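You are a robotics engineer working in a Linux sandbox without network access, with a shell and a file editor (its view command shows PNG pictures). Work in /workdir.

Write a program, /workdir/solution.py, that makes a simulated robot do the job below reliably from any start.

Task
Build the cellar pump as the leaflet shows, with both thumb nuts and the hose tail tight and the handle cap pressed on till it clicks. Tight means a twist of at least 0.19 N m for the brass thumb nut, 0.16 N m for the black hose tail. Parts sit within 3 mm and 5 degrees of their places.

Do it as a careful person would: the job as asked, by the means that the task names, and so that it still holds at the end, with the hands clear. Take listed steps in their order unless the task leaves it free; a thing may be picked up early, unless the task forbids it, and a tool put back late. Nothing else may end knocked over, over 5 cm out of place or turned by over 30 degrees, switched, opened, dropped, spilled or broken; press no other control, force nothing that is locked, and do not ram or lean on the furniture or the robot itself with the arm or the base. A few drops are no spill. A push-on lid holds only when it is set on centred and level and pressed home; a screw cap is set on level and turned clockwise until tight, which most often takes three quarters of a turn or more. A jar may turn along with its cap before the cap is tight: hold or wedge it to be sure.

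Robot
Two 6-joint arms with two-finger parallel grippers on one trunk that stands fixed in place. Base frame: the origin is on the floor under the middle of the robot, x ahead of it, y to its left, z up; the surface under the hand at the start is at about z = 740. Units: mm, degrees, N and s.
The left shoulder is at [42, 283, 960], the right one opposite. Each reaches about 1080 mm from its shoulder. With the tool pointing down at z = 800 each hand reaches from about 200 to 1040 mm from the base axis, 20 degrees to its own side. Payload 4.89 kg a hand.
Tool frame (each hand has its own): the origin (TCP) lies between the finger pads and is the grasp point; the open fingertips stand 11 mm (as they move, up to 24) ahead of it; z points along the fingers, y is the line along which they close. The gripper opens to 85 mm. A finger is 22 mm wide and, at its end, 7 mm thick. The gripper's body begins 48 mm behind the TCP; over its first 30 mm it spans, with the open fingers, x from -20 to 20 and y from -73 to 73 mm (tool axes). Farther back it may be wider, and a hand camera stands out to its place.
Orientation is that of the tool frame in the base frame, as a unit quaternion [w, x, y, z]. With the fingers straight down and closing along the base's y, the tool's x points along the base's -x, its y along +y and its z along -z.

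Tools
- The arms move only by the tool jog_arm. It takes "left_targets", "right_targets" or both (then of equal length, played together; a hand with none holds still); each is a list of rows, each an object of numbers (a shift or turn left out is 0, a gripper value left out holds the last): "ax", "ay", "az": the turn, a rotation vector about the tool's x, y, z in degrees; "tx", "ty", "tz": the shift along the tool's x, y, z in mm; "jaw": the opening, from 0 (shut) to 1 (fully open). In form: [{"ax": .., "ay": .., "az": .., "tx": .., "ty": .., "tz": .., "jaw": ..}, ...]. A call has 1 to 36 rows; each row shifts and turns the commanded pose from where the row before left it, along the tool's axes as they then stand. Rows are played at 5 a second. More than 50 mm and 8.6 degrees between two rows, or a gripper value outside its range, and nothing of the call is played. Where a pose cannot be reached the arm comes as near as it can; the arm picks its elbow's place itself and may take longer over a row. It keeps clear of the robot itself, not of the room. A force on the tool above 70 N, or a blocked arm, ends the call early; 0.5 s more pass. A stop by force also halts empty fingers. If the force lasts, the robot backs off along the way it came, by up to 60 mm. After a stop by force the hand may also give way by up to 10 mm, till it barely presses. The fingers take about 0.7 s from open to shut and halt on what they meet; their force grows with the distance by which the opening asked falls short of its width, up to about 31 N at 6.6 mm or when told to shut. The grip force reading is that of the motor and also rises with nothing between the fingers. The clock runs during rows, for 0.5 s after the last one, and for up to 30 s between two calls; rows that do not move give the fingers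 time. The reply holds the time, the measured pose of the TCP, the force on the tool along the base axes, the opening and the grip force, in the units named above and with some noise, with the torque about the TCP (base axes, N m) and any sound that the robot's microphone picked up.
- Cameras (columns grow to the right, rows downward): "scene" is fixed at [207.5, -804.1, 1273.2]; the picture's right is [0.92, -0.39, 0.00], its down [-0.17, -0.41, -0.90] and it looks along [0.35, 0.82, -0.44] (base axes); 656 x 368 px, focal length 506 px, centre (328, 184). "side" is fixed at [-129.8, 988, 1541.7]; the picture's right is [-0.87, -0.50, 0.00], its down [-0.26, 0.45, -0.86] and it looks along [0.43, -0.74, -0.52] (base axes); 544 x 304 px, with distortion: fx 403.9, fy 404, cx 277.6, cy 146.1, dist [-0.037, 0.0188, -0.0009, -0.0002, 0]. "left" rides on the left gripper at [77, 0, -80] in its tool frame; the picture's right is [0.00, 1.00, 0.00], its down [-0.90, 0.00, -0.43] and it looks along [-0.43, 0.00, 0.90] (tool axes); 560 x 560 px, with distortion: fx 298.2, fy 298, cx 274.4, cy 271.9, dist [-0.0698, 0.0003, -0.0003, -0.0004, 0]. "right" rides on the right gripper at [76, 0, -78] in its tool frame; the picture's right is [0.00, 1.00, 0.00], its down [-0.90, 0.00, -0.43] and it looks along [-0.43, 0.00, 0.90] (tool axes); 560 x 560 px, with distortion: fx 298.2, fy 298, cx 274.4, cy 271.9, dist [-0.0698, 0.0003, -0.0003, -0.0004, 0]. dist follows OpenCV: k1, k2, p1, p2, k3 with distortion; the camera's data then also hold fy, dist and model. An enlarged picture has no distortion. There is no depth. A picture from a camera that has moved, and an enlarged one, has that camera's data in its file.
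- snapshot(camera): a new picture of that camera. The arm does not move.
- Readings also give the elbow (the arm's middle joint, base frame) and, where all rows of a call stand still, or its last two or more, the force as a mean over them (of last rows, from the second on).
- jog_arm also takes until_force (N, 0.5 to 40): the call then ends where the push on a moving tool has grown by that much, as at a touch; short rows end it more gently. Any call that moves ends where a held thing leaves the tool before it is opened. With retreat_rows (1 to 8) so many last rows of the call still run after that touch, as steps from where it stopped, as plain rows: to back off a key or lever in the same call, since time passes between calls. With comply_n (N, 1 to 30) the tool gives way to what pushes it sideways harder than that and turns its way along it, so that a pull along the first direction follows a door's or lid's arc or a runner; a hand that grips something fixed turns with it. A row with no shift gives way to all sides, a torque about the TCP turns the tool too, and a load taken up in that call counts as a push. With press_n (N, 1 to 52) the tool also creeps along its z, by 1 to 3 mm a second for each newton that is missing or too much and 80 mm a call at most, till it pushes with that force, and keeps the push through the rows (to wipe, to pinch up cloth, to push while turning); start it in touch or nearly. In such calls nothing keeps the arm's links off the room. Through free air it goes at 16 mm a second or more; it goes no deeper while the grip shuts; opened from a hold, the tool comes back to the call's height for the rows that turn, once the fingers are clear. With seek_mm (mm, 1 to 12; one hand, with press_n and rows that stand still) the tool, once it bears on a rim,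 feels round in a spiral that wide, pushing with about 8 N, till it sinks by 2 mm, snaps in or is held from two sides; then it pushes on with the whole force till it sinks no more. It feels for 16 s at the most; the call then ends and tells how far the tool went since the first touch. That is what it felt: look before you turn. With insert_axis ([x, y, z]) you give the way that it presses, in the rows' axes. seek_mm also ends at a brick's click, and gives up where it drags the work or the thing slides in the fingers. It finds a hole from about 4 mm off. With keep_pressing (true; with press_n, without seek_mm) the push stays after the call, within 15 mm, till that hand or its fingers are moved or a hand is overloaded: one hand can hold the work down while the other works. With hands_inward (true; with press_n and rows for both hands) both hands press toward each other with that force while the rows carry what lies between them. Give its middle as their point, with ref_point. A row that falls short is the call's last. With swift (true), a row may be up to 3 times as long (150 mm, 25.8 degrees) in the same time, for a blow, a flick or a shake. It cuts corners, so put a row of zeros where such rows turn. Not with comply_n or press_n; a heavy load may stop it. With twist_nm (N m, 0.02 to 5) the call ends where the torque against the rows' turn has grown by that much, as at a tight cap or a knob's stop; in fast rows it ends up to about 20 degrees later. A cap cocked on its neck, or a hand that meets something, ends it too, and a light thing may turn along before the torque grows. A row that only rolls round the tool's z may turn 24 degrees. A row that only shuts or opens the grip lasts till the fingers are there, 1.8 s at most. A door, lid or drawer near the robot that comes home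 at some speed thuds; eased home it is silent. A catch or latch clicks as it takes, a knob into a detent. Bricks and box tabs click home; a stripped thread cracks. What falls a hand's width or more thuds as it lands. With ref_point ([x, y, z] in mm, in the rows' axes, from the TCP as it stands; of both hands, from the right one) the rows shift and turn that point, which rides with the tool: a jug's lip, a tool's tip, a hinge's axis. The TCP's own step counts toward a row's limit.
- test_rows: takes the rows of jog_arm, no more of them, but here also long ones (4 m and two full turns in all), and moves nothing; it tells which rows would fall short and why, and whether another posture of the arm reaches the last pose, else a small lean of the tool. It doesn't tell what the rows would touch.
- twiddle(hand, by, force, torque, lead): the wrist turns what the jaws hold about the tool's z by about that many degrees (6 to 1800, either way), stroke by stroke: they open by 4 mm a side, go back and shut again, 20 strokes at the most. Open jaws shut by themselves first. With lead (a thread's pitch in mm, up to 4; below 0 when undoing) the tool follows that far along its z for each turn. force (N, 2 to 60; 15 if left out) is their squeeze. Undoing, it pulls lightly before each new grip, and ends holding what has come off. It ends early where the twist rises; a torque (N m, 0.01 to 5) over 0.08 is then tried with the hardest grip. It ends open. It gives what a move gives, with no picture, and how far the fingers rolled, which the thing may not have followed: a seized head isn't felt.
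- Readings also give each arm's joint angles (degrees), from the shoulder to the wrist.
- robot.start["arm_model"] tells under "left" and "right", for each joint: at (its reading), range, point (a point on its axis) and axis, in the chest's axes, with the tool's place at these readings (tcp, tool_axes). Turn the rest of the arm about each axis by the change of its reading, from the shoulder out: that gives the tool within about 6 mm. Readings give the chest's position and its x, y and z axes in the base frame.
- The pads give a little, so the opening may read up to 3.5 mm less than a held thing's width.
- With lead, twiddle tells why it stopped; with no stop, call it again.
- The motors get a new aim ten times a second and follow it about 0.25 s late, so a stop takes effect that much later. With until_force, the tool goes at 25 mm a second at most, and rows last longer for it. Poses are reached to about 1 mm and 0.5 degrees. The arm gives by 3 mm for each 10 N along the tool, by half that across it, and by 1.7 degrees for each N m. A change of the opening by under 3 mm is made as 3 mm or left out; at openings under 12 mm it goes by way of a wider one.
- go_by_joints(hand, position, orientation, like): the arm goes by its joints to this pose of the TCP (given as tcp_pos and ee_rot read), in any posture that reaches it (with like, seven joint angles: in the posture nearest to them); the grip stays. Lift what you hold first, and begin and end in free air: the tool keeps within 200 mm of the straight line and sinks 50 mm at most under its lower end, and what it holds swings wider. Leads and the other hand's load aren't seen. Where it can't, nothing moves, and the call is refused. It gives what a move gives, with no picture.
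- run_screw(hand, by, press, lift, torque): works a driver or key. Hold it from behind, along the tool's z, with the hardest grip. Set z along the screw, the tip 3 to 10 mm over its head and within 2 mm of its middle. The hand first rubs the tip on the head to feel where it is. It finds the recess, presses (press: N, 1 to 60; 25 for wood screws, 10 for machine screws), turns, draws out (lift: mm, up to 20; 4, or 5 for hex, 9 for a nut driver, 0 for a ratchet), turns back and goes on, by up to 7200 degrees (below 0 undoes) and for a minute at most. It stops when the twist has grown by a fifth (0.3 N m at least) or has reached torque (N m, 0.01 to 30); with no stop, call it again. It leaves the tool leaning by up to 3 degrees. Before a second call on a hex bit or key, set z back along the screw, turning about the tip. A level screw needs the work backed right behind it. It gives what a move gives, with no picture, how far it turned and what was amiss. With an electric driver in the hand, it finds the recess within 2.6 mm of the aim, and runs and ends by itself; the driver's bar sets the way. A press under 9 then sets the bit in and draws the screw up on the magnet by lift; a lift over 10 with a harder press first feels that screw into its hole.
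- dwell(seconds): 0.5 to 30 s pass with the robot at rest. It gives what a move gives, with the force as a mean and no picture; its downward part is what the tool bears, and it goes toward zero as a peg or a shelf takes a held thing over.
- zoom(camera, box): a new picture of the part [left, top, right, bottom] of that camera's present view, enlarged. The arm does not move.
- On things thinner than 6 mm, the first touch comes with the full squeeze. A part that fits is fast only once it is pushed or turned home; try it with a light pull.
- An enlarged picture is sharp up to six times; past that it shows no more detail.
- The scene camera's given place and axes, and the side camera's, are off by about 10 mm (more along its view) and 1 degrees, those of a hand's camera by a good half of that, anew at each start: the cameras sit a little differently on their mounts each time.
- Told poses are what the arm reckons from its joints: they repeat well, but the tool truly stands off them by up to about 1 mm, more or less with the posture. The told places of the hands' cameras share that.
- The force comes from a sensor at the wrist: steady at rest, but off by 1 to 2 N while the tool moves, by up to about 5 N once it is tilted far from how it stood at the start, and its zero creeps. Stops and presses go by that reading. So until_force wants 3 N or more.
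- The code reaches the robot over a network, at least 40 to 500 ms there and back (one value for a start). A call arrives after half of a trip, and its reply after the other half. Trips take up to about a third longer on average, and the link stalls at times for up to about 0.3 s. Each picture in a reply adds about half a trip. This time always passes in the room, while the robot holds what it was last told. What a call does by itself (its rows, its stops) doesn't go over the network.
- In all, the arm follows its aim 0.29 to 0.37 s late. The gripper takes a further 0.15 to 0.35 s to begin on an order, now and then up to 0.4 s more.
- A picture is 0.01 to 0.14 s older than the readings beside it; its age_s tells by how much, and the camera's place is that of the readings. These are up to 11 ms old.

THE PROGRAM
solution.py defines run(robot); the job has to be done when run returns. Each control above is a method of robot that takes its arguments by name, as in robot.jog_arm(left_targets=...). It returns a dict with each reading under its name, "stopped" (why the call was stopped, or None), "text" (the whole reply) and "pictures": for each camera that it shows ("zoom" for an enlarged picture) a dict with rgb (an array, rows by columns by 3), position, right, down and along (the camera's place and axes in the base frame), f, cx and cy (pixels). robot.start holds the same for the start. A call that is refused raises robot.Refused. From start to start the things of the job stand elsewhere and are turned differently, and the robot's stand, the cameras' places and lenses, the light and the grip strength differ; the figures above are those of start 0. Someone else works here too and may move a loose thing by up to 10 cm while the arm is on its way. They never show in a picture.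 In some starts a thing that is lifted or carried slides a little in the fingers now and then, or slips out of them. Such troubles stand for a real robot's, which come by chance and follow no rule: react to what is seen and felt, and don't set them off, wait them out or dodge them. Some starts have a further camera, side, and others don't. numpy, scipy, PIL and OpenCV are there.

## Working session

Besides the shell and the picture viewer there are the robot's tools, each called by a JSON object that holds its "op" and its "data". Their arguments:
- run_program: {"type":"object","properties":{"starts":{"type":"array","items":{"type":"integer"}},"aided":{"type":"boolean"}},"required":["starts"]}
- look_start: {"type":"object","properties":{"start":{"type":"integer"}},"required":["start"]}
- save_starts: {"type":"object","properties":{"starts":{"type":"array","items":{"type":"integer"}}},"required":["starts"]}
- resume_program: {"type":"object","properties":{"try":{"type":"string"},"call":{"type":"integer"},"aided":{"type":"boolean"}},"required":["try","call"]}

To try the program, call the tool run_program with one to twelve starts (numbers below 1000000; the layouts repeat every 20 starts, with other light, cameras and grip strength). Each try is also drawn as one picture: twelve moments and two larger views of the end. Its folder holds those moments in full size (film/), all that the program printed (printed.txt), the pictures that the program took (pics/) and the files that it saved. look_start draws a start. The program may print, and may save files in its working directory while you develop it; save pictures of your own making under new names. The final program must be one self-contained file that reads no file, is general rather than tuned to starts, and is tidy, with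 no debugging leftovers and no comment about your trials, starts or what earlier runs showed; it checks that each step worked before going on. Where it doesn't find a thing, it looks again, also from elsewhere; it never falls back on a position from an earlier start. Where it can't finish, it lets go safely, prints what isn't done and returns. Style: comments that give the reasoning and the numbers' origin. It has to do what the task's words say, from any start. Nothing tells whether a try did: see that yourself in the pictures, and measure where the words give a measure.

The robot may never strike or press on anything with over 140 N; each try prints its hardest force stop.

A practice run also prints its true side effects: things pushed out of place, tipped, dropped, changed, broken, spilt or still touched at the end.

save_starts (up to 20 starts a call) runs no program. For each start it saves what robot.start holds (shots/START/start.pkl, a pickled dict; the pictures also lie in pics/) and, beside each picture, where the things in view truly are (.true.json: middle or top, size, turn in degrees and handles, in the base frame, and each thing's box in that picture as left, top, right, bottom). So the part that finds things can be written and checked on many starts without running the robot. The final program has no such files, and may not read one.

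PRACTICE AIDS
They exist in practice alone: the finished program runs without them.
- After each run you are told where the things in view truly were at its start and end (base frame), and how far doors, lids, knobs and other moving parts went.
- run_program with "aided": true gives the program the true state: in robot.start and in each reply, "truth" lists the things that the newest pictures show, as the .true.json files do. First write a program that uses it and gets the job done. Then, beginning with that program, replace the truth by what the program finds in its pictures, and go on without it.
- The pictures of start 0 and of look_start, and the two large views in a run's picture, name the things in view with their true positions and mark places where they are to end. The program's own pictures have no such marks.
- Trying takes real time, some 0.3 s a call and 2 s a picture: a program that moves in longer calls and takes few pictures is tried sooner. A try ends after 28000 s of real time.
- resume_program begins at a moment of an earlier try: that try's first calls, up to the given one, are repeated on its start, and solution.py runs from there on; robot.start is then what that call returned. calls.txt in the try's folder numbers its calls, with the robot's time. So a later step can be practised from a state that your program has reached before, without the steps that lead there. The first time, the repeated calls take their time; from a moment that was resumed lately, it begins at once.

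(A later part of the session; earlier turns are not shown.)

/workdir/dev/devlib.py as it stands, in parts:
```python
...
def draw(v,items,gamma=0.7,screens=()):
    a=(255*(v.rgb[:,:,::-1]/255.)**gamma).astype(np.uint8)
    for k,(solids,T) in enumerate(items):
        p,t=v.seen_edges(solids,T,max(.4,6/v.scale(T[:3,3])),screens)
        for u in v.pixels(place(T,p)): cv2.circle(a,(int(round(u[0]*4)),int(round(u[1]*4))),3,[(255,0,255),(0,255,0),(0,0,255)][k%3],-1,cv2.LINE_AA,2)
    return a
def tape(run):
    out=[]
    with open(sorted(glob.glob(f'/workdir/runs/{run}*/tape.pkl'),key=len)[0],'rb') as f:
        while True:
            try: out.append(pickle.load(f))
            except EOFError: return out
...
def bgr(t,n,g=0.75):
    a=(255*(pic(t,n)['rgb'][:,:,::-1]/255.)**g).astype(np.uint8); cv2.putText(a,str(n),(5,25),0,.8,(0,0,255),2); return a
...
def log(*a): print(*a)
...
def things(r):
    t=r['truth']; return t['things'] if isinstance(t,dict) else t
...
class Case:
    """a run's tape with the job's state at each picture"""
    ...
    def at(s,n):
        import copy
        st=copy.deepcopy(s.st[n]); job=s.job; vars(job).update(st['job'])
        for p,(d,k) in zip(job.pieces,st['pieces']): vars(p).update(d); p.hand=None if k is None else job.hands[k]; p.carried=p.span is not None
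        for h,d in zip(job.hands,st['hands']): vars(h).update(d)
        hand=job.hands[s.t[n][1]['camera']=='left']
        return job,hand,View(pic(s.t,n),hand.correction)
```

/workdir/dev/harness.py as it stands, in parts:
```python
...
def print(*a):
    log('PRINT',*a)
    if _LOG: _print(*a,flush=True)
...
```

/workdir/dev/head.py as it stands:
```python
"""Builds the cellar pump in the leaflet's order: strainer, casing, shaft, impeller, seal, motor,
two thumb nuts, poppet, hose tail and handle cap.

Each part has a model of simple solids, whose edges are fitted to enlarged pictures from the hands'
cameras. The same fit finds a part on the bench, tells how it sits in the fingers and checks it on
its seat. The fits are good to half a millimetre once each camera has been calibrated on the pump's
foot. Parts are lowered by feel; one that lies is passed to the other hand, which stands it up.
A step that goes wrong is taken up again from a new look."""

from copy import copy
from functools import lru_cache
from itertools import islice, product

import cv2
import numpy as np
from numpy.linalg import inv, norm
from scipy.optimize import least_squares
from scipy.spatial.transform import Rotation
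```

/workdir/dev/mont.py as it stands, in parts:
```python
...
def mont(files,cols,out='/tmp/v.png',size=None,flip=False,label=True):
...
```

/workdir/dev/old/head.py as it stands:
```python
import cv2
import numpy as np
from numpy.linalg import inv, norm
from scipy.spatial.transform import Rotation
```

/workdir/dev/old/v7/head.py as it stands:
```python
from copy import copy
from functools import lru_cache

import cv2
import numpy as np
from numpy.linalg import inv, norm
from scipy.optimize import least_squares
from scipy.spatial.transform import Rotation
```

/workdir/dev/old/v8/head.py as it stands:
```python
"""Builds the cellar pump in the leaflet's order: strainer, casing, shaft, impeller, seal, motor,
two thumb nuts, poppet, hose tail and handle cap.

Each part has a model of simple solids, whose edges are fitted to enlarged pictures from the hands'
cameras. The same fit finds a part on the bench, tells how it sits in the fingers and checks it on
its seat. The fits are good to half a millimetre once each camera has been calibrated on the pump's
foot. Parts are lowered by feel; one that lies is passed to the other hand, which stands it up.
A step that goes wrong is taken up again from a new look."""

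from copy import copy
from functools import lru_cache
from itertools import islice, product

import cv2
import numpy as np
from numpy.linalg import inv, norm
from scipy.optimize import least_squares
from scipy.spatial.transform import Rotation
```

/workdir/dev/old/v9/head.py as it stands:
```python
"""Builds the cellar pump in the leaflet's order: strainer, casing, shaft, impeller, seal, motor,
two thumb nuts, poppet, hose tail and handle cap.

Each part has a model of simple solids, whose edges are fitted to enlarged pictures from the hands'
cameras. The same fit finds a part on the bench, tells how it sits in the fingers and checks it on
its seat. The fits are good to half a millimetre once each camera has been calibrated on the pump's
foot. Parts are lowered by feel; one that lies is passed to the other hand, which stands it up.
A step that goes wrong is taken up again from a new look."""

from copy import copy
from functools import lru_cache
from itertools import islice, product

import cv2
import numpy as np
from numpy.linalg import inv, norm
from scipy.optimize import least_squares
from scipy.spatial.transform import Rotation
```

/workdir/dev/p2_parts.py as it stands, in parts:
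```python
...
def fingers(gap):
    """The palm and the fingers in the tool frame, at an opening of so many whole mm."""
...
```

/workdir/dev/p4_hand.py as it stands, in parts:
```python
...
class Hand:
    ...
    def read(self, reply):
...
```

```bash
cd /workdir/dev; cat devlib.py; python3 - <<'E'
exec(open('devlib.py').read())
t=tape('036_start61')
for n,(name,kw,r) in enumerate(t):
    if n>=178 and 'truth' in r:
        print(n,name,r.get('t'),[(x['centre'],x['yaw'],x['tilt']) for x in things(r) if 'nut' in x['name'] and x['centre'][2]<800])
E
ls ../runs/036_start61/pics | sed -n '100,140p' | tr '\n' ' '
```

```text
# dev only: load the program's parts and helpers for drawing
import pickle,sys,glob,time
sys.path.insert(0,'/workdir/dev')
from mont import mont
for f in ['/workdir/dev/head.py']+sorted(glob.glob('/workdir/dev/p[0-9]*.py')): exec(compile(open(f).read(),f,'exec'))
np.set_printoptions(precision=2,suppress=True,linewidth=170)
def load(f): return pickle.load(open(f,'rb'))
def draw(v,items,gamma=0.7,screens=()):
    a=(255*(v.rgb[:,:,::-1]/255.)**gamma).astype(np.uint8)
    for k,(solids,T) in enumerate(items):
        p,t=v.seen_edges(solids,T,max(.4,6/v.scale(T[:3,3])),screens)
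        for u in v.pixels(place(T,p)): cv2.circle(a,(int(round(u[0]*4)),int(round(u[1]*4))),3,[(255,0,255),(0,255,0),(0,0,255)][k%3],-1,cv2.LINE_AA,2)
    return a
def tape(run):
    out=[]
    with open(sorted(glob.glob(f'/workdir/runs/{run}*/tape.pkl'),key=len)[0],'rb') as f:
        while True:
            try: out.append(pickle.load(f))
            except EOFError: return out
def pic(t,n):
    p=dict(list(t[n][2]['pictures'].values())[0]); p['rgb']=cv2.imdecode(p['rgb'],1); return p
def bgr(t,n,g=0.75):
    a=(255*(pic(t,n)['rgb'][:,:,::-1]/255.)**g).astype(np.uint8); cv2.putText(a,str(n),(5,25),0,.8,(0,0,255),2); return a
def toolof(r,side):
    w,*v=r[side+'_ee_rot']; T=shift(*r[side+'_tcp_pos']); T[:3,:3]=Rotation.from_quat([*v,w]).as_matrix(); return T
def offline(args,hook=None):
    """replay a tape offline with the current code: offline(['replay','008','100'])"""
    import build
    g={'__name__':'sol'}; exec(compile(build.dev(args),'sol','exec'),g)
    if hook: hook(g)
    try: g['run'](None)
    except g['_End'] as e: print('END',e)
    return g
def jobat(run,label):
    """the job as it stood at a checkpoint"""
    t=tape(run); st=load(glob.glob(f'/workdir/runs/{run}*/ck_{label}.pkl')[0])
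    class R: pass
    r=R(); r.start=dict(t[0][2]); r.start['pictures']={k:{**p,'rgb':cv2.imdecode(p['rgb'],1)} for k,p in r.start['pictures'].items()}
    job=Job(r); vars(job).update(st['job'])
    for p,(d,k) in zip(job.pieces,st['pieces']): vars(p).update(d); p.hand=None if k is None else job.hands[k]
    for h,d in zip(job.hands,st['hands']): vars(h).update(d)
    return job,t
def log(*a): print(*a)
def checkpoint(*a): pass
NAMES={'strainer ring':'slotted strainer ring','casing':'yellow pump casing','shaft':'white ceramic shaft','impeller':'red impeller','sealing ring':'blue sealing ring','motor':'pump motor','thumb nut':'brass thumb nut','valve poppet':'green valve poppet','hose tail':'black hose tail','handle cap':'yellow handle cap'}
def things(r):
    t=r['truth']; return t['things'] if isinstance(t,dict) else t
def robot_of(t):
    class R: pass
    r=R(); r.start=dict(t[0][2]); r.start['pictures']={c:{**p,'rgb':cv2.imdecode(p['rgb'],1)} for c,p in r.start['pictures'].items()}; return r
def states(run):
    out={}
    with open(sorted(glob.glob(f'/workdir/runs/{run}*/states.pkl'),key=len)[0],'rb') as f:
        while True:
            try: s=pickle.load(f); out[s['n']]=s
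            except EOFError: return out
class Case:
    """a run's tape with the job's state at each picture"""
    def __init__(s,run): s.t=tape(run); s.st=states(run); s.job=Job(robot_of(s.t))
    def at(s,n):
        import copy
        st=copy.deepcopy(s.st[n]); job=s.job; vars(job).update(st['job'])
        for p,(d,k) in zip(job.pieces,st['pieces']): vars(p).update(d); p.hand=None if k is None else job.hands[k]; p.carried=p.span is not None
        for h,d in zip(job.hands,st['hands']): vars(h).update(d)
        hand=job.hands[s.t[n][1]['camera']=='left']
        return job,hand,View(pic(s.t,n),hand.correction)
178 zoom None [([746.0, -9.0, 760.0], -97.0, 0)]
179 jog_arm 434.1 [([746.0, -9.0, 760.0], -97.0, 0)]
180 zoom None [([746.0, -9.0, 760.0], -97.0, 0)]
181 jog_arm 436.1 [([746.0, -9.0, 760.0], -97.0, 1)]
182 jog_arm 438.0 [([752.0, 9.0, 765.0], -17.0, 90)]
183 jog_arm 439.9 [([752.0, 9.0, 765.0], -17.0, 90)]
184 jog_arm 441.9 [([752.0, 9.0, 765.0], -17.0, 90)]
185 jog_arm 444.2 [([752.0, 9.0, 765.0], -17.0, 90)]
186 zoom None [([752.0, 9.0, 765.0], -17.0, 90)]
187 zoom None [([752.0, 9.0, 765.0], -17.0, 90)]
188 zoom None [([752.0, 9.0, 765.0], -17.0, 90)]
189 zoom None [([752.0, 9.0, 765.0], -17.0, 90)]
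190 jog_arm 455.0 [([752.0, 9.0, 765.0], -17.0, 90)]
191 jog_arm 457.4 [([752.0, 9.0, 765.0], -17.0, 90)]
192 zoom None [([752.0, 9.0, 765.0], -17.0, 90)]
193 jog_arm 464.1 [([752.0, 9.0, 765.0], -17.0, 90)]
194 zoom None [([752.0, 9.0, 765.0], -17.0, 90)]
195 jog_arm 470.0 [([752.0, 9.0, 765.0], -17.0, 90)]
196 zoom None [([752.0, 9.0, 765.0], -17.0, 90)]
197 jog_arm 476.2 [([752.0, 9.0, 765.0], -17.0, 90)]
198 zoom None [([752.0, 9.0, 765.0], -17.0, 90)]
199 jog_arm 481.1 [([752.0, 9.0, 765.0], -17.0, 90)]
200 zoom None [([752.0, 9.0, 765.0], -17.0, 90)]
201 jog_arm 483.2 [([752.0, 9.0, 765.0], -17.0, 90)]
202 jog_arm 485.0 [([752.0, 9.0, 765.0], -17.0, 90)]
203 jog_arm 486.5 [([752.0, 9.0, 765.0], -17.0, 90)]
204 jog_arm 488.5 [([752.0, 9.0, 765.0], -17.0, 90)]
205 jog_arm 491.7 [([752.0, 9.0, 765.0], -17.0, 90)]
206 zoom None [([752.0, 9.0, 765.0], -17.0, 90)]
207 zoom None [([752.0, 9.0, 765.0], -17.0, 90)]
208 zoom None [([752.0, 9.0, 765.0], -17.0, 90)]
209 zoom None [([752.0, 9.0, 765.0], -17.0, 90)]
210 jog_arm 502.3 [([752.0, 9.0, 765.0], -17.0, 90)]
211 jog_arm 504.8 [([752.0, 9.0, 765.0], -17.0, 90)]
212 zoom None [([752.0, 9.0, 765.0], -17.0, 90)]
213 jog_arm 510.9 [([752.0, 9.0, 765.0], -17.0, 90)]
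214 zoom None [([752.0, 9.0, 765.0], -17.0, 90)]
215 jog_arm 516.9 [([752.0, 9.0, 765.0], -17.0, 90)]
216 zoom None [([752.0, 9.0, 765.0], -17.0, 90)]
217 jog_arm 522.1 [([752.0, 9.0, 765.0], -17.0, 90)]
218 zoom None [([752.0, 9.0, 765.0], -17.0, 90)]
219 jog_arm 526.7 [([752.0, 9.0, 765.0], -17.0, 90)]
220 zoom None [([752.0, 9.0, 765.0], -17.0, 90)]
221 jog_arm 528.5 [([752.0, 9.0, 765.0], -17.0, 90)]
222 jog_arm 530.1 [([752.0, 9.0, 765.0], -17.0, 90)]
223 jog_arm 531.9 [([752.0, 9.0, 765.0], -17.0, 90)]
224 jog_arm 533.9 [([752.0, 9.0, 765.0], -17.0, 90)]
225 jog_arm 537.1 [([752.0, 9.0, 765.0], -17.0, 90)]
226 zoom None [([752.0, 9.0, 765.0], -17.0, 90)]
227 zoom None [([752.0, 9.0, 765.0], -17.0, 90)]
228 zoom None [([752.0, 9.0, 765.0], -17.0, 90)]
229 zoom None [([752.0, 9.0, 765.0], -17.0, 90)]
230 jog_arm 546.7 [([752.0, 9.0, 765.0], -17.0, 90)]
231 jog_arm 549.1 [([752.0, 9.0, 765.0], -17.0, 90)]
232 zoom None [([752.0, 9.0, 765.0], -17.0, 90)]
233 jog_arm 555.2 [([752.0, 9.0, 765.0], -17.0, 90)]
234 zoom None [([752.0, 9.0, 765.0], -17.0, 90)]
235 jog_arm 561.0 [([752.0, 9.0, 765.0], -17.0, 90)]
236 zoom None [([752.0, 9.0, 765.0], -17.0, 90)]
237 jog_arm 567.1 [([752.0, 9.0, 765.0], -17.0, 90)]
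238 zoom None [([752.0, 9.0, 765.0], -17.0, 90)]
239 jog_arm 572.9 [([752.0, 9.0, 765.0], -17.0, 90)]
240 zoom None [([752.0, 9.0, 765.0], -17.0, 90)]
241 jog_arm 575.5 [([752.0, 9.0, 765.0], -17.0, 90)]
242 jog_arm 577.5 [([752.0, 9.0, 765.0], -17.0, 90)]
243 jog_arm 580.3 [([752.0, 9.0, 765.0], -17.0, 90)]
244 zoom None [([752.0, 9.0, 765.0], -17.0, 90)]
245 zoom None [([752.0, 9.0, 765.0], -17.0, 90)]
246 zoom None [([752.0, 9.0, 765.0], -17.0, 90)]
247 zoom None [([752.0, 9.0, 765.0], -17.0, 90)]
248 jog_arm 589.5 [([752.0, 9.0, 765.0], -17.0, 90)]
249 jog_arm 592.0 [([752.0, 9.0, 765.0], -17.0, 90)]
250 zoom None [([752.0, 9.0, 765.0], -17.0, 90)]
251 jog_arm 599.4 [([752.0, 9.0, 765.0], -17.0, 90)]
252 zoom None [([752.0, 9.0, 765.0], -17.0, 90)]
253 jog_arm 604.0 [([752.0, 9.0, 765.0], -17.0, 90)]
254 zoom None [([752.0, 9.0, 765.0], -17.0, 90)]
255 jog_arm 605.9 [([752.0, 9.0, 765.0], -17.0, 90)]
256 jog_arm 607.7 [([752.0, 9.0, 765.0], -17.0, 90)]
257 jog_arm 609.4 [([752.0, 9.0, 765.0], -17.0, 90)]
258 jog_arm 611.4 [([752.0, 9.0, 765.0], -17.0, 90)]
259 jog_arm 615.2 [([752.0, 9.0, 765.0], -17.0, 90)]
260 zoom None [([752.0, 9.0, 765.0], -17.0, 90)]
261 zoom None [([752.0, 9.0, 765.0], -17.0, 90)]
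262 zoom None [([752.0, 9.0, 765.0], -17.0, 90)]
263 zoom None [([752.0, 9.0, 765.0], -17.0, 90)]
264 jog_arm 624.0 [([752.0, 9.0, 765.0], -17.0, 90)]
265 jog_arm 626.5 [([752.0, 9.0, 765.0], -17.0, 90)]
266 zoom None [([752.0, 9.0, 765.0], -17.0, 90)]
267 jog_arm 629.5 [([752.0, 9.0, 765.0], -17.0, 90)]
268 jog_arm 631.6 [([752.0, 9.0, 765.0], -17.0, 90)]
269 jog_arm 634.2 [([752.0, 9.0, 765.0], -17.0, 90)]
270 zoom None [([752.0, 9.0, 765.0], -17.0, 90)]
271 zoom None [([752.0, 9.0, 765.0], -17.0, 90)]
272 zoom None [([752.0, 9.0, 765.0], -17.0, 90)]
273 zoom None [([752.0, 9.0, 765.0], -17.0, 90)]
274 jog_arm 644.1 [([752.0, 9.0, 765.0], -17.0, 90)]
275 jog_arm 646.8 [([752.0, 9.0, 765.0], -17.0, 90)]
276 zoom None [([752.0, 9.0, 765.0], -17.0, 90)]
277 jog_arm 650.7 [([752.0, 9.0, 765.0], -17.0, 90)]
278 zoom None [([752.0, 9.0, 765.0], -17.0, 90)]
279 jog_arm 652.6 [([752.0, 9.0, 765.0], -17.0, 90)]
280 jog_arm 654.6 [([752.0, 9.0, 765.0], -17.0, 90)]
281 jog_arm 657.8 [([752.0, 9.0, 765.0], -17.0, 90)]
282 zoom None [([752.0, 9.0, 765.0], -17.0, 90)]
283 zoom None [([752.0, 9.0, 765.0], -17.0, 90)]
284 zoom None [([752.0, 9.0, 765.0], -17.0, 90)]
285 zoom None [([752.0, 9.0, 765.0], -17.0, 90)]
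286 jog_arm 669.2 [([752.0, 9.0, 765.0], -17.0, 90)]
287 jog_arm 671.9 [([752.0, 9.0, 765.0], -17.0, 90)]
288 zoom None [([752.0, 9.0, 765.0], -17.0, 90)]
289 jog_arm 676.3 [([752.0, 9.0, 765.0], -17.0, 90)]
290 zoom None [([752.0, 9.0, 765.0], -17.0, 90)]
291 jog_arm 677.9 [([752.0, 9.0, 765.0], -17.0, 90)]
292 jog_arm 679.7 [([752.0, 9.0, 765.0], -17.0, 90)]
293 jog_arm 681.5 [([752.0, 9.0, 765.0], -17.0, 90)]
294 jog_arm 683.5 [([752.0, 9.0, 765.0], -17.0, 90)]
295 jog_arm 686.6 [([752.0, 9.0, 765.0], -17.0, 90)]
153_zoom.png 154_zoom.json 154_zoom.png 155_zoom.json 155_zoom.png 156_zoom.json 156_zoom.png 160_zoom.json 160_zoom.png 162_zoom.json 162_zoom.png 167_zoom.json 167_zoom.png 174_zoom.json 174_zoom.png 178_zoom.json 178_zoom.png 180_zoom.json 180_zoom.png 184_zoom.json 184_zoom.png 189_zoom.json 189_zoom.png 191_zoom.json 191_zoom.png 202_zoom.json 202_zoom.png 208_zoom.json 208_zoom.png 210_zoom.json 210_zoom.png 212_zoom.json 212_zoom.png 214_zoom.json 214_zoom.png 221_zoom.json 221_zoom.png 222_zoom.json 222_zoom.png 223_zoom.json 223_zoom.png 
```

```bash
cd /workdir/dev; python3 - <<'E'
exec(open('devlib.py').read())
t=tape('036_start61')
ims=[bgr(t,n) for n in (188,189,192,198,276,290)]
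mont(ims,3,size=450)
E
cat p3_vision.py
```

```text
# ------------------------------------------------------------------ pictures and model fitting


def gradients(rgb, blur):
    """The products xx, xy and yy of a picture's slopes. The root lifts the faint edges within black parts."""
    smooth = cv2.GaussianBlur(np.sqrt(rgb.astype(np.float32) + 20) * 20, (0, 0), blur)
    gx = cv2.Sobel(smooth, cv2.CV_32F, 1, 0, scale=0.125)
    gy = cv2.Sobel(smooth, cv2.CV_32F, 0, 1, scale=0.125)
    return np.dstack([(gx * gx).mean(2), (gx * gy).mean(2), (gy * gy).mean(2)])


class View:
    """One undistorted picture with its camera's pose (x right, y down, z along the view)."""

    def __init__(self, picture, correction=np.eye(4)):
        self.told = np.eye(4)
        axes = np.column_stack([picture['right'], picture['down'], picture['along']])
        self.told[:3, :3] = Rotation.from_matrix(axes).as_matrix()
        self.told[:3, 3] = picture['position']
        self.camera = self.told @ correction
        # Pixel i covers i to i + 1 in the camera's data; arrays index its middle.
        self.f, self.centre = picture['f'], np.array([picture['cx'], picture['cy']]) - 0.5
        self.rgb = np.ascontiguousarray(picture['rgb'])
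        self.size = np.array(self.rgb.shape[1::-1])
        self.tensor = gradients(self.rgb, 1.0)
        self.grain = float(np.sqrt(np.median(self.tensor[..., 0] + self.tensor[..., 2])))

    @property
    def eye(self):
        return self.camera[:3, 3]

    def pixels(self, points):
        p = place(inv(self.camera), points)
        return self.centre + self.f * p[..., :2] / np.maximum(p[..., 2:], 1e-3)

    def scale(self, point):
        """Pixels to the millimetre at this point."""
        return self.f / place(inv(self.camera), point)[2]

    def shows(self, points, border=3):
        uv = self.pixels(points)
        return ((uv > border) & (uv < self.size - 1 - border)).all(-1)

    def on_plane(self, pixel, z):
        ray = self.camera[:3, :3] @ np.r_[(np.asarray(pixel) - self.centre) / self.f, 1.0]
        return self.eye + ray * (z - self.eye[2]) / ray[2]

    def seen_edges(self, solids, T, step, screens=()):
        """The model's edge points and directions, in its own frame, that this picture can show."""
        eye = place(inv(T), self.eye)
        points, tangents = edges(solids, eye, step)
        keep = self.shows(place(T, points))
        for others, at in [(solids, T), *screens]:
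            local = inv(at) @ T
            keep[keep] = ~hidden(others, place(local, points[keep]), place(local, eye))
        return points[keep], tangents[keep]

    def normals(self, points, tangents):
        along = unit(self.pixels(points + 0.1 * tangents) - self.pixels(points))
        return np.c_[-along[:, 1], along[:, 0]]

    def strength(self, uv, normals):
        """How much more the picture changes across an edge than along it, at these pixels."""
        uv = uv.astype(np.float32)
        xx, xy, yy = np.moveaxis(cv2.remap(self.tensor, uv[..., 0], uv[..., 1], cv2.INTER_LINEAR), -1, 0)
        nx, ny = normals[:, :1], normals[:, 1:]
        across = np.maximum(xx * nx * nx + 2 * xy * nx * ny + yy * ny * ny, 0)
        return np.sqrt(across) - 2 * np.sqrt(np.maximum(xx + yy - across, 0))

    def match(self, points, tangents, sigma):
        """For each model point the offset (px) to the picture's edges within about sigma (px),
        how sure that is (0 to 1), and the change of the offset with the point's place."""
        uv, normals = self.pixels(points), self.normals(points, tangents)
        offsets = np.arange(-np.ceil(3 * sigma + 1), np.ceil(3 * sigma + 1) + 1)
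        s = self.strength(uv[:, None] + normals[:, None] * offsets[:, None], normals)
        left, middle, right = s[:, :-2], s[:, 1:-1], s[:, 2:]
        peak = (middle > left) & (middle >= right) & (middle > 0)
        where = offsets[1:-1] + 0.5 * (left - right) / np.minimum(left - 2 * middle + right, -1e-6)
        where = np.where(peak, where, 0)
        clear = middle ** 2 / (middle ** 2 + (2.5 * self.grain + 0.4) ** 2)
        weight = peak * clear * np.exp(-0.5 * (where / sigma) ** 2)
        p = place(inv(self.camera), points)
        slope = np.c_[normals, -(normals * p[:, :2]).sum(1) / p[:, 2]] * (self.f / p[:, 2:])
        return ((weight * where).sum(1) / (weight.sum(1) + 1e-9), weight.max(1),
                slope @ self.camera[:3, :3].T)


# One picture tells little of a thing's distance and lean, and clutter draws a fit astray. So each
# is held to what the thing can do, in mm along three axes and degrees about them:
LEVEL = ((8, 8, 0.2), (0.1, 0.1, 8))  # slide and turn on what it stands on,
RESTING = ((3, 3, 1), 4)  # also lean a little,
FREE = (2, 3)  # be a little off in any way,
GUIDED = ((0.5, 0.5, 3), (1.5, 1.5, 3))  # stay high on the pump,
PINCHED = ((0.5, 0.4, 2), (0.5, 2, 1))  # slide and swing between the pads (tool axes).


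def fit(solids, T, views, reach, trust, screens=(), axes=np.eye(3)):
    """Moves a model from pose T till its edges lie on those in the views.

    Edges are first sought about `reach` mm round the model's, then ever closer. `trust` tells
    how far (mm, degrees; one number or one for each of the axes) the true pose may be from T, and
    holds what the views leave open.
    Gives the pose and the share of the model's edges that each view bears out."""
    start = T
    root = np.kron(np.eye(2), axes) / np.concatenate([np.broadcast_to(each, 3) for each in trust])
    stiffness = root @ root.T
    sigmas = np.geomspace(reach, 0.2, int(2.5 * np.log(reach / 0.2)) + 2)
    for stage, sigma in enumerate(sigmas):
        if stage % 3 == 0:
            steps = [max(0.6, 3.5 / view.scale(T[:3, 3])) for view in views]
            seen = [view.seen_edges(solids, T, step, screens) for view, step in zip(views, steps)]
            if sum(len(points) for points, _ in seen) < 12:
                return T, [0.0] * len(views)
            middle = np.vstack([points for points, _ in seen]).mean(0)
        for _ in range(3):
            pivot = place(T, middle)
            normal = stiffness.copy()
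            pull = stiffness @ np.r_[place(start, middle) - pivot, rotvec(start @ inv(T))]
            support = []
            for view, step, (points, tangents) in zip(views, steps, seen):
                if len(points) < 6:
                    support.append(0.0)
                    continue
                points, scale = place(T, points), view.scale(pivot)
                offset, sure, slope = view.match(points, tangents @ T[:3, :3].T, max(sigma * scale, 0.9))
                rows = np.c_[slope, np.radians(np.cross(points - pivot, slope))]
                # Each 5 mm of edge counts as one measurement, good to 0.1 mm plus 0.3 px.
                weight = sure * step / 5 / ((0.1 + 0.3 * sigma) * scale + 0.3) ** 2
                normal += rows.T @ (rows * weight[:, None])
                pull += rows.T @ (weight * offset)
                support.append(float(sure.mean()))
            move = np.linalg.solve(normal, pull)
            T = shift(*move[:3]) @ about(pivot, turn(*move[3:])) @ T
    return T, support


# Hue (degrees), saturation, and brightness against the picture's upper quartile, each from and to. They
# are wide, for any light; the wood has hues of 28 to 43 and a saturation of 0.4 at most.
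COLOURS = {'yellow': (40, 70, 0.5, 1, 0.3, 9), 'brass': (28, 100, 0.22, 1, 0.2, 9),
           'red': (335, 375, 0.3, 1, 0.1, 9), 'green': (95, 170, 0.25, 1, 0.2, 9),
           'blue': (205, 240, 0.45, 1, 0.3, 9), 'black': (0, 360, 0, 0.5, 0, 0.65),
           'steel': (0, 360, 0, 0.33, 0.4, 9), 'white': (0, 360, 0, 0.25, 0.8, 9)}


@lru_cache(maxsize=None)
def outline(part, azimuth, elevation):
    """A part's visible edge points and their directions, as seen from afar."""
    eye = part.middle + place(turn(z=azimuth) @ turn(y=-elevation), [450, 0, 0])
    points, tangents = edges(part.solids, eye, max(2.0, part.radius / 8))
    seen = ~hidden(part.solids, points, eye)
    return points[seen], tangents[seen]


class Sketch:
    """A view at about a pixel to the millimetre, as maps of colours and of edges in eight
    directions, over which the outline of a part can be slid. The hand's own fingers are left out."""

    def __init__(self, view, hand):
        self.view, self.shrink = view, min(1.0, 1.1 / view.scale(view.on_plane(view.size / 2, TABLE)))
        rgb = cv2.resize(view.rgb, None, fx=self.shrink, fy=self.shrink, interpolation=cv2.INTER_AREA)
        self.size = np.array(rgb.shape[1::-1])
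        self.open = 1 - self.cover([place(hand.tool, solid.skin(100)) for solid in fingers(round(hand.gap))[1:]])
        self.smooth = cv2.blur(rgb, (2, 2)).astype(np.float32) / 255
        self.hsv = cv2.cvtColor(self.smooth, cv2.COLOR_RGB2HSV)
        self.hsv[..., 2] /= np.percentile(self.hsv[..., 2], 75)
        xx, xy, yy = np.moveaxis(gradients(rgb, 0.8), -1, 0)
        floor = 2 * np.sqrt(np.median(xx + yy)) + 2.5
        maps = []
        for a in np.arange(8) * np.pi / 8:
            across = np.maximum(xx * np.cos(a) ** 2 + xy * np.sin(2 * a) + yy * np.sin(a) ** 2, 0)
            edge = np.maximum(np.sqrt(across) - 1.2 * np.sqrt(np.maximum(xx + yy - across, 0)), 0) ** 2
            maps.append(cv2.GaussianBlur(cv2.dilate(edge / (edge + floor ** 2), np.ones((3, 3))), (0, 0), 1.0))
        # Clutter, which has edges every way, counts for less.
        self.maps = (np.array(maps) - 0.5 * np.mean(maps, axis=0)) * self.open
        self.masks = {}

    def pixels(self, points):
        return (self.view.pixels(points) + 0.5) * self.shrink - 0.5

    def cover(self, clouds):
        """A map that is 1 within the outline of each cloud of points."""
        inside = np.zeros(self.size[::-1], np.uint8)
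        for points in clouds:
            cv2.fillConvexPoly(inside, cv2.convexHull(np.clip(self.pixels(points), -5000, 5000).astype(np.int32)), 1)
        return inside

    def news(self, before, clouds):
        """A copy that keeps only what has changed since an earlier sketch from the same place, and
        what lies at these clouds of points. The two may be 2 px apart, and differ in exposure."""
        old, near = cv2.resize(before.smooth, tuple(self.size)), np.ones((5, 5))
        old *= np.median(self.smooth / (old + 0.01), axis=(0, 1))
        changed = np.maximum(self.smooth - cv2.dilate(old, near), cv2.erode(old, near) - self.smooth).max(2) > 0.06
        keep = cv2.dilate(cv2.medianBlur(changed.astype(np.uint8), 3) | self.cover(clouds), near, iterations=3)
        fresh = copy(self)
        fresh.open, fresh.maps, fresh.masks = self.open * keep, self.maps * keep, {}
        return fresh

    def spread(self, points, steps):
        """Rows and columns of these points when they are shifted by each of the steps, both ways."""
        u, v = np.round(self.pixels(points)).astype(int).T
        return (np.clip(v[:, None, None] + steps[:, None], 0, self.size[1] - 1),
                np.clip(u[:, None, None] + steps, 0, self.size[0] - 1))

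    def mask(self, colour):
        if colour not in self.masks:
            hue0, hue1, sat0, sat1, value0, value1 = COLOURS[colour]
            hue, sat, value = np.moveaxis(self.hsv, -1, 0)
            self.masks[colour] = self.open * (((hue - hue0) % 360 <= hue1 - hue0) & (sat >= sat0) & (sat <= sat1)
                                              & (value >= value0) & (value <= value1)).astype(np.float32)
        return self.masks[colour]

    def area(self, colour, point, reach):
        """How many square mm of this colour show within `reach` of a point."""
        scale = self.view.scale(point) * self.shrink
        (u0, v0), (u1, v1) = (np.maximum(self.pixels(point) + way * reach * scale, 0).astype(int) for way in (-1, 1))
        return self.mask(colour)[v0:v1, u0:u1].sum() / scale ** 2

    def coloured(self, part, T, steps=np.array([0])):
        """From 0.2 to 1, how well the picture has a part's colour where it would be."""
        share = self.mask(part.colour)[self.spread(place(T, part.few), steps)].mean(0)
        return np.minimum(1, 0.2 + share / part.share)

    def slide(self, part, T, reach):
        """Slides a part from pose T by up to `reach` mm, on the level, to where its outline and its
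        colour suit the picture best. Gives a mark for that (up to about 0.6) and the pose."""
        sight = place(inv(T), self.view.eye) - part.middle
        azimuth, elevation = heading(sight), 10 * round(9 - angle(sight, UP) / 10)
        if part.period:
            points, tangents = outline(part, 20 * round(azimuth % part.period / 20), elevation)
            facing = T @ turn(z=azimuth - azimuth % part.period)
        else:
            points, tangents = outline(part, 0, elevation)
            facing = T @ turn(z=azimuth)
        points, middle = place(facing, points), place(T, part.middle)
        normals = self.view.normals(points, tangents @ facing[:3, :3].T)
        directions = np.round(np.arctan2(normals[:, 1], normals[:, 0]) * 8 / np.pi).astype(int) % 8
        scale = self.view.scale(middle) * self.shrink
        steps = np.arange(-round(reach * scale), round(reach * scale) + 1, 2 if reach > 8 else 1)
        marks = (self.maps[(directions[:, None, None], *self.spread(points, steps))].mean(0)
                 * self.coloured(part, T, steps))
        row, column = np.unravel_index(marks.argmax(), marks.shape)
        moved = self.view.on_plane(self.view.pixels(middle) + steps[[column, row]] / self.shrink, middle[2])
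        T = shift(*moved - middle) @ T
        return marks.max() * self.view.shows(place(T, part.few), 0).mean() ** 2, T


def search(part, sketches, spots, poses, free=lambda T: True):
    """The likeliest poses of a part within 20 mm of these spots. poses(spot) tells how it may lie
    there, and free(T) whether there is room for it."""
    def best(spots, reach, distinct, most):
        found, kept = [], []
        for spot in spots:
            showing = [sketch for sketch in sketches if sketch.view.shows(spot, 0)
                       and sketch.area(part.colour, spot, 20 + part.radius / 2) > part.share * part.area / 4]
            if showing:
                found += [sketch.slide(part, T, reach) for T in poses(spot) for sketch in showing]
        for mark, T in best_first(found)[:600]:
            if len(kept) == most or kept and mark < 0.6 * kept[0][0]:
                break
            if all((np.array(part.apart(T, other)) > distinct).any() for _, other in kept) and free(T):
                kept.append((mark, T))
        return [T for _, T in kept]

    # Each place is taken up anew, as the ground there may be higher or lower than at the spots.
    return [T for rank, first in enumerate(best(spots, 20, (25, 360), 9))
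            for T in best([place(first, part.middle)], 7, (15, 25), max(1, 3 - rank))]
```

View /tmp/v.png

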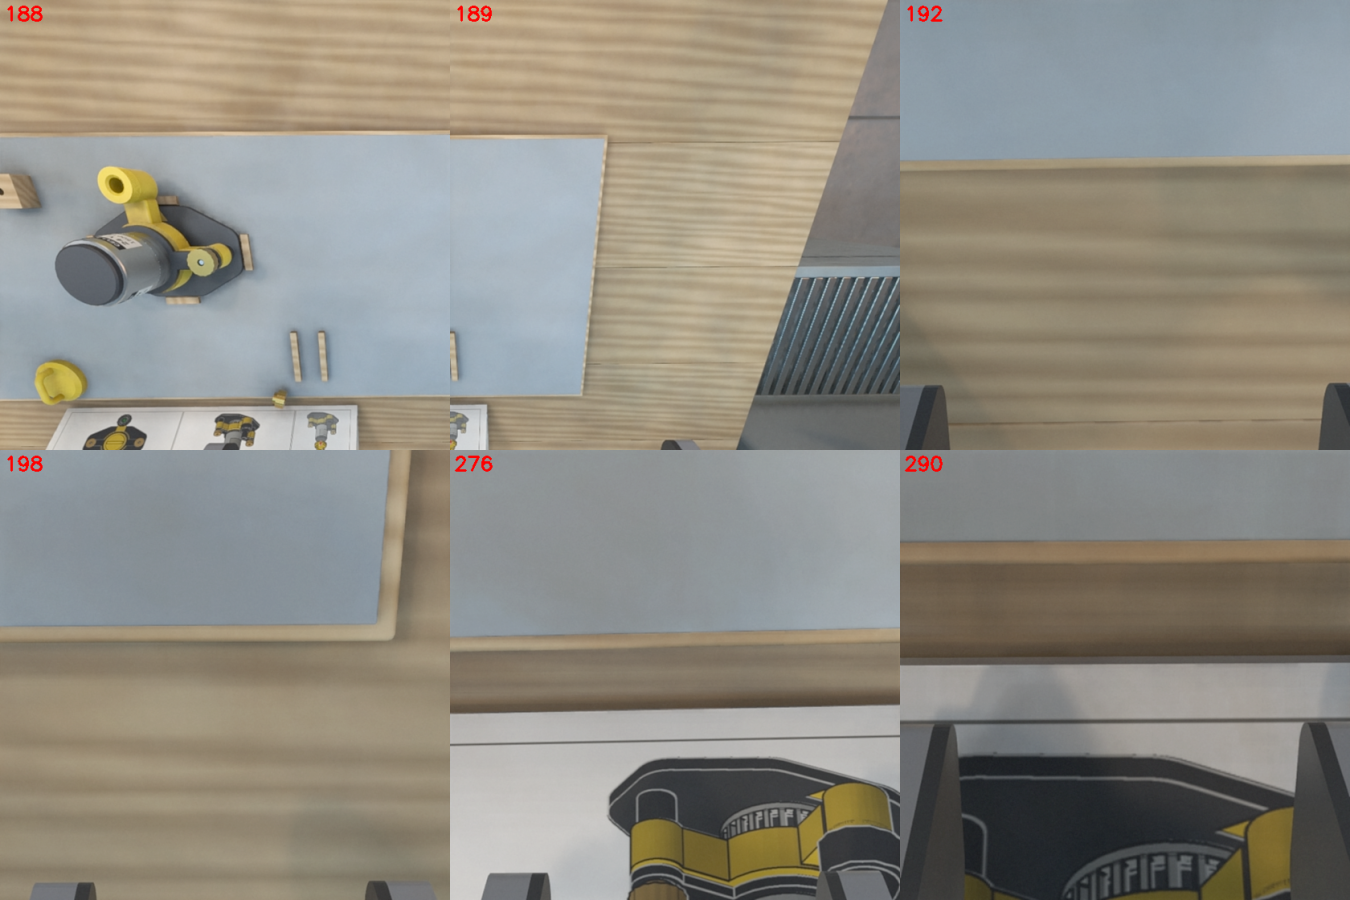

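```bash
cd /workdir/dev; cat old/y_seal_cycles.py; cat p2_parts.py; sed -n 1,222p p1_geom.py | grep -n "^def \|^class " 
```

```text
NAMES={'strainer ring':'slotted strainer ring','casing':'yellow pump casing','shaft':'white ceramic shaft','impeller':'red impeller','sealing ring':'blue sealing ring','motor':'pump motor','thumb nut':'brass thumb nut','valve poppet':'green valve poppet','hose tail':'black hose tail','handle cap':'yellow handle cap'}
def things(r):
    t=r.get('truth',[]); return t['things'] if isinstance(t,dict) else t
def show(robot,name,tag=''):
    for t in things(robot.last):
        if t['name']==NAMES.get(name,name): log('   TRUTH',tag,{k:v for k,v in t.items() if k not in('box','size','name')}); return t
_Job=Job
class Job(_Job):
    def build(s):
        s.find_foot(); hand=s.hands[1]; s.calibrate(hand); seal=s.steps[4]
        s.hands[0].correction=np.eye(4)
        s.step(s.steps[0]); s.step(s.steps[1]); home=seal.rest; seat=s.foot@seal.seat
        rng=np.random.default_rng(int(s.foot[0,3]*100))
        for k,off in enumerate((3,2,4,2.5,5)):
            a=rng.uniform(0,360); s.off=place(turn(z=a),[off,0,0]); log('==== cycle',k,s.off)
            try:
                s.pick(seal); show(s.robot,seal.name,'gripped'); s.put_on(seal,False)
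            except Trouble as e: log('TROUBLE',e)
            if seal.hand: hand.jaws(75,shift(z=60)@hand.aim); seal.release()
            t=show(s.robot,seal.name,'RESULT')
            if t and norm(np.array(t['centre'])-place(seat,seal.part.middle))<15 and t['tilt']>3:
                for yaw in (0,90):
                    top=tool_at(*place(seat,UP*(8+tip_depth(44))),yaw=yaw)
                    hand.go(shift(z=25)@top,gap=44); hand.feel(8,(shift(z=10)@top,5),(shift(z=-2)@top,1.5)); log('press',hand.tool[2,3]-top[2,3],hand.force)
                    hand.go(shift(z=25)@top); t=show(s.robot,seal.name,f'PRESSED {yaw}')
                    if t['tilt']<3: break
                if t['tilt']>3:
                    for yaw in (90,0):
                        low=tool_at(*place(seat,UP*(5.7+tip_depth(55))),yaw=yaw)
                        hand.go(shift(z=25)@low,gap=80); hand.feel(6,(low,3)); hand.jaws(55); hand.jaws(75,shift(z=25)@low); t=show(s.robot,seal.name,f'CENTRED {yaw}')
            t=show(s.robot,seal.name); c=np.array(t['centre'])
            if norm(c-place(seat,seal.part.middle))<15:
                # back to the rails by its wall
                g=tool_at(c[0],c[1]+24.5,seat[2,3]+5.7+tip_depth(10))
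                for _ in range(3):
                    hand.jaws(24,shift(z=30)@g); hand.feel(4,(shift(z=4)@g,5),(shift(z=-3)@g,1)); hand.jaws(0); log('wall',hand.gap,hand.squeeze)
                    if hand.gap>5: break
                up=shift(z=60)@g; back=shift(*home[:3,3]-np.r_[c[:2],seat[2,3]])@g
                hand.go(up,speed=.4); show(s.robot,seal.name,'lifted')
                hand.go(shift(z=100)@back,speed=.6); hand.go(shift(z=15)@back,speed=.6); hand.feel(5,(shift(z=-1)@back,3)); hand.jaws(22,shift(z=80)@back)
                t=show(s.robot,seal.name,'back'); c=np.array(t['centre'])
            seal.fitted=False; seal.last_seen=None; seal.rest=shift(*c-UP*4)
    def align(s,piece,hands):
        home=_Job.align(s,piece,hands)
        if piece.part is SEAL and norm(s.off):
            home=shift(*s.off)@home; piece.hand.settle(shift(z=piece.entry+5)@home,.45)
        return home
    def choose_grip(s,piece):
        hands=s.hands; c=None
        try: s.hands=hands[1:]; c=_Job.choose_grip(s,piece)
        finally: s.hands=hands
        return c
    def watch(s,hand,points): return [hand]
    def measure_held(s,piece,*a):
        try: _Job.measure_held(s,piece,*a)
        finally: log('   believed',place(piece.pose,piece.part.middle),piece.hand.squeeze); show(s.robot,piece.name)
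ATTEMPTS=3
# ------------------------------------------------------------------ the kit
# Sizes were measured on enlarged pictures of the parts. A part's frame has its origin in the
# middle of its underside and z up its axis. On the built pump x runs along the two studs and
# -y points along the foot's arrow, where the leaflet has the outlet and the motor's label.

STUD, OUTLET = 66.0, 68.0  # the studs' and the outlet's distance from the pump's axis
BOARD = 12.0  # the work board's thickness
ON_BUSH = 57.6  # the TCP's height over the foot's underside when the shut fingertips touch its bush
ARROW = np.array([0.0, -35.0, 9.7])  # the yellow arrow on the foot
TABLE = 740.0  # about the height of the bench top, as the task gives it


class Part:
    def __init__(self, name, solids, colour, area, period=None, share=0.8):
        """area: the square mm that it covers from above, and share: how much of it has its colour.
        period: the turn (degrees) after which it looks the same; None if it is round."""
        self.name, self.solids, self.colour, self.period = name, solids, colour, period
        self.area, self.share = area, share
        self.skin = skin(solids, 4.0)
        self.few = self.skin[::len(self.skin) // 60 + 1]
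        self.height = float(self.skin[:, 2].max())
        self.middle = np.array([0.0, 0.0, self.height / 2])
        self.radius = float(norm(self.skin - self.middle, axis=1).max())

    def flipped(self, T):
        return T @ about(self.middle, turn(y=180))

    def alike(self, T, like):
        """Of the poses in which it looks as at T, the nearest to another."""
        if self in REVERSIBLE and T[:3, 2] @ like[:3, 2] < 0:
            T = self.flipped(T)
        spin = heading((inv(T) @ swing(like[:3, 2], T[:3, 2]) @ like)[:3, 0])
        return T @ turn(z=spin - wrap(spin, self.period) if self.period else spin)

    def apart(self, a, b):
        """The mm and the degrees between two of its poses."""
        return norm(place(a, self.middle) - place(b, self.middle)), norm(rotvec(inv(b) @ self.alike(a, b)))


FOOT = Part('pump foot', [
    Prism([(82.7, -21.2), (82.7, 21.2), (30.5, 49.3), (-30.5, 49.3),
           (-82.7, 21.2), (-82.7, -21.2), (-30.5, -49.3), (30.5, -49.3)], 0, 9.1),
    Lathe([(24.3, 9.7), (24.3, 11.8), (22.4, 13.8)]),
    Lathe([(7, 13.8), (7, 33.8)], [(3.1, 13.8), (3.1, 32.3), (4.55, 33.8)]),
    *[tube(9, 0, 9.7, 29.4, x) for x in (-STUD, STUD)],
    *[Lathe([(3, 29.4), (3, 77), (2.2, 78)], at=shift(x)) for x in (-STUD, STUD)]], 'black', 12000, 180)
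STRAINER = Part('strainer ring', [
    Lathe([(29, 0), (29, 19.8)], [(26.1, 0), (24.9, 1.2), (24.9, 18.6), (26.1, 19.8)])], 'steel', 700, share=0.5)
CASING = Part('casing', [
    Lathe([(35.9, 0), (35.9, 24)], [(10.9, 0), (10.9, 2.9), (26.9, 2.9), (26.9, 22.6), (27.9, 24)]),
    Lathe([(15, 0), (15, 44)], [(6.55, 0), (6.55, 42), (8.6, 44)], shift(y=-OUTLET)),
    box(-11.8, 11.8, -58, -34, 1, 20, (1, 3)),
    *[tube(12, 3.55, 0, 23.8, x) for x in (-STUD, STUD)],
    *[box(35 * s, 58 * s, -8.9, 8.9, 0, 23.8, (0, 2)) for s in (-1, 1)]], 'yellow', 6000, 360)
SHAFT = Part('shaft', [Lathe([(2.2, 0), (3, 0.8), (3, 65.2), (2.2, 66)])], 'white', 100, share=0.4)
IMPELLER = Part('impeller', [
    Lathe([(23.4, 0), (23.4, 2.4), (9.9, 2.4), (9.9, 16), (9.9, 43)], [(3.35, 0), (3.35, 43)])],
    'red', 1700, share=0.45)
SEAL = Part('sealing ring', [
    Lathe([(25.2, 0), (26.5, 4.9), (29.5, 4.9), (29.5, 8)], [(21.9, 0), (21.9, 8)])], 'blue', 1200)
# The soft seal lifts only when squeezed to 47 mm or less; it then narrows, but grows no longer.
# The fingers end about 1 mm short of the opening that is asked.
SEAL_SQUEEZE = 40.0
SQUEEZED_SEAL = Part(SEAL.name, [Placed(SEAL.solids, np.diag([1, (SEAL_SQUEEZE + 1) / 59, 1, 1]))], 'blue', 850)
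MOTOR = Part('motor', [
    Lathe([(33.9, 0), (33.9, 5.9), (27.9, 5.9), (27.9, 79), (27.1, 80), (24.9, 80), (24.9, 86.4), (23.3, 88)]),
    *[tube(12, 3.7, 0, 5.9, x) for x in (-STUD, STUD)],
    *[box(33 * s, 58 * s, -8.8, 8.8, 0, 5.9, (0, 2)) for s in (-1, 1)]], 'black', 5000, 180, 0.6)
NUT = Part('thumb nut', [
    Lathe([(8, 0), (8, 5), (12.8, 5), (12.8, 16)], [(3.3, 0), (3.3, 16)])], 'brass', 480)
POPPET = Part('valve poppet', [
    Lathe([(4.75, 0), (5.95, 1.2), (5.95, 12), (10.5, 12), (10.5, 14.9), (9.9, 15.5),
           (5, 15.5), (5, 27.8), (3.8, 29)])], 'green', 340)
TAIL = Part('hose tail', [
    Lathe([(19.6, 0), (19.6, 21), (15, 21), (9.35, 31), (9.35, 34), (10.95, 34), (9.35, 42),
           (10.95, 42), (9.35, 50), (10.95, 50), (9.35, 59)],
          [(17, 0), (15.5, 2), (15.5, 18), (6.9, 26), (6.9, 59)], dull=(25, 55))], 'black', 1500)
CAP = Part('handle cap', [
    Lathe([(29, 0), (29, 11), (24, 16)]), rod((-12.8, 0, 38.2), (12.8, 0, 38.2), 4),
    *[rod((19 * s, 0, 16), (19 * s, 0, 32.3), 4) for s in (-1, 1)],
    *[rod((19 * s, 0, 32.3), (12.8 * s, 0, 38.2), 4) for s in (-1, 1)]], 'yellow', 2600, 180)

REVERSIBLE = (STRAINER, SHAFT)  # the same either way up

# Where a part that lies is taken across its axis: the height of the fingers' middle on it, its width
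# there, and how far their tips pass its axis. The first leave its upper end free for the other hand.
CROSS_GRIPS = {TAIL: [(10, 38.5, 10), (19, 38.5, 10)],
               POPPET: [(-2, 11.8, 6), (-4.5, 11.8, 6), (6, 21, 6), (13.4, 21, 6)],
               SHAFT: [(16, 6, 2.5), (33, 6, 2.5)], IMPELLER: [(1, 46.8, 10)], STRAINER: [(-4, 58, 10), (10, 58, 10)],
               NUT: [(-7, 16, 7), (10, 25.6, 7)], MOTOR: [(26, 55.8, 10)], CAP: [(0, 58, 10)]}

# What is glued to the work board, in the frame of the foot that stands in its nest: the board,
# the nest's four strips, the shaft's block, the low block beside it and the seal's two rails.
SHAFT_HOME = shift(150, -65)
SHAFT_BLOCK = box(134, 166, -81, -49, 0, 26)
FIXTURES = [box(-350, 350, -120, 200, -BOARD, 0),
            *[box(-20, 20, 50 * s, 59 * s, 0, 7) for s in (-1, 1)],
            *[box(82 * s, 91 * s, -20, 20, 0, 7) for s in (-1, 1)],
            SHAFT_BLOCK, box(197, 227, -80, -50, 0, 10),
            *[box(-150 + 13 * s, -150 + 22 * s, 99, 167, 0, 9) for s in (-1, 1)]]


def ground(points, blocks):
    """The height of the bench, or of the highest of these blocks, under each point."""
    return np.max([np.where(block.distance(points * [1, 1, 0] + UP * block.high) < 0.01, block.high, -BOARD)
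                   for block in blocks], axis=0)


# The bench top, and the room that is left to the leaflet's stand and the wall behind the board.
BENCH = [box(-1200, 1200, -600, 700, -100, -BOARD),
         Prism([(212, -BOARD), (700, -BOARD), (700, 270), (418, 270)], -270, 270,
               turn(z=90) @ turn(x=90)),
         box(-1200, 1200, 420, 700, -BOARD, 400)]
LEAFLET = box(-270, 270, 200, 700, -BOARD, 400)  # its drawings are easily taken for parts


def tip_depth(gap):
    """How far the fingertips stand ahead of the TCP: they swing on links 57 mm long."""
    return float(np.sqrt(57.15 ** 2 - (gap / 2 - 5.2) ** 2) - 32.5)


@lru_cache(maxsize=None)
def fingers(gap):
    """The palm and the fingers in the tool frame, at an opening of so many whole mm."""
    tip, half = tip_depth(gap), gap / 2
    knuckle = (61 + 14 * (gap / 85) ** 0.7, -65 - 0.3 * gap)
    links = [(half + 1, tip - 38), (5, -80), (knuckle[0], knuckle[1] - 7), (knuckle[0], knuckle[1] + 6),
             (half + 32, tip - 45), (half + 13, tip - 38)]
    solids = [box(-19, 19, -24, 24, -105, -49)]
    for s in (-1, 1):
        solids += [box(-11, 11, s * half, s * (half + 7), tip - 38, tip),
                   box(-8, 8, s * (half + 7), s * (half + 13), tip - 38, tip - 6),
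                   Prism(links, -17, 17, turn(z=90 * s) @ turn(x=90))]
    return solids


# The gripper's base, the camera with its bracket, and the box on the side opposite.
WRIST = [tube(38, 0, -160, -103), box(62, 99, -15, 15, -120, -84), box(38, 62, -6, 6, -130, -104),
         box(-54, -29, -22, 22, -123, -85)]


@lru_cache(maxsize=None)
def gripper_skin(gap):
    return skin(fingers(gap) + WRIST, 5.0)
6:def unit(v):
11:def shift(x=0.0, y=0.0, z=0.0):
17:def turn(x=0.0, y=0.0, z=0.0):
24:def rotvec(T):
28:def place(T, points):
32:def angle(a, b):
36:def swing(a, b):
44:def about(point, T):
49:def heading(v):
53:def wrap(a, period=360.0):
57:def best_first(choices):
62:def best_of(choices):
69:def segment(a, b, step):
76:class Lathe:
133:class Prism:
163:class Placed:
180:def box(x0, x1, y0, y1, z0, z1, sides=None):
185:def tube(outer, inner, low, high, x=0.0, y=0.0):
190:def rod(a, b, radius):
195:def distance(solids, points):
200:def skin(solids, step):
204:def edges(solids, eye, step):
209:def hidden(solids, points, eye):
```

```bash
cd /workdir/dev; python3 - <<'E'
exec(open('devlib.py').read())
c=Case('036_start55')
t=c.t
ns=[n for n,(name,kw,r) in enumerate(t) if name=='zoom']
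# pictures in the hand-over: the taker sees the giver's fingers
lg=open('../runs/036_start55/log.txt').read().split('\n')
ho=[int(l.split()[0][1:]) for l in lg if 'hand over' in l]; print(ho)
ims=[]
for n in [ho[0]]+[n for n in ns if ho[0]<n][:2]:
    job,hand,v=c.at(n)
    ims.append(draw(v,[(fingers(round(h.gap)),h.tool) for h in job.hands],0.5))
n=[int(l.split()[0][1:]) for l in lg if 'held shaft' in l][0]
for m in (n-1,n):
    job,hand,v=c.at(m); ims.append(draw(v,[(fingers(round(h.gap)),h.tool) for h in job.hands],0.5))
n=[int(l.split()[0][1:]) for l in lg if 'held impeller' in l][0]
job,hand,v=c.at(n); ims.append(draw(v,[(fingers(round(h.gap)),h.tool) for h in job.hands],0.5))
mont(ims,3,size=500)
E
```

```text
[253]
```

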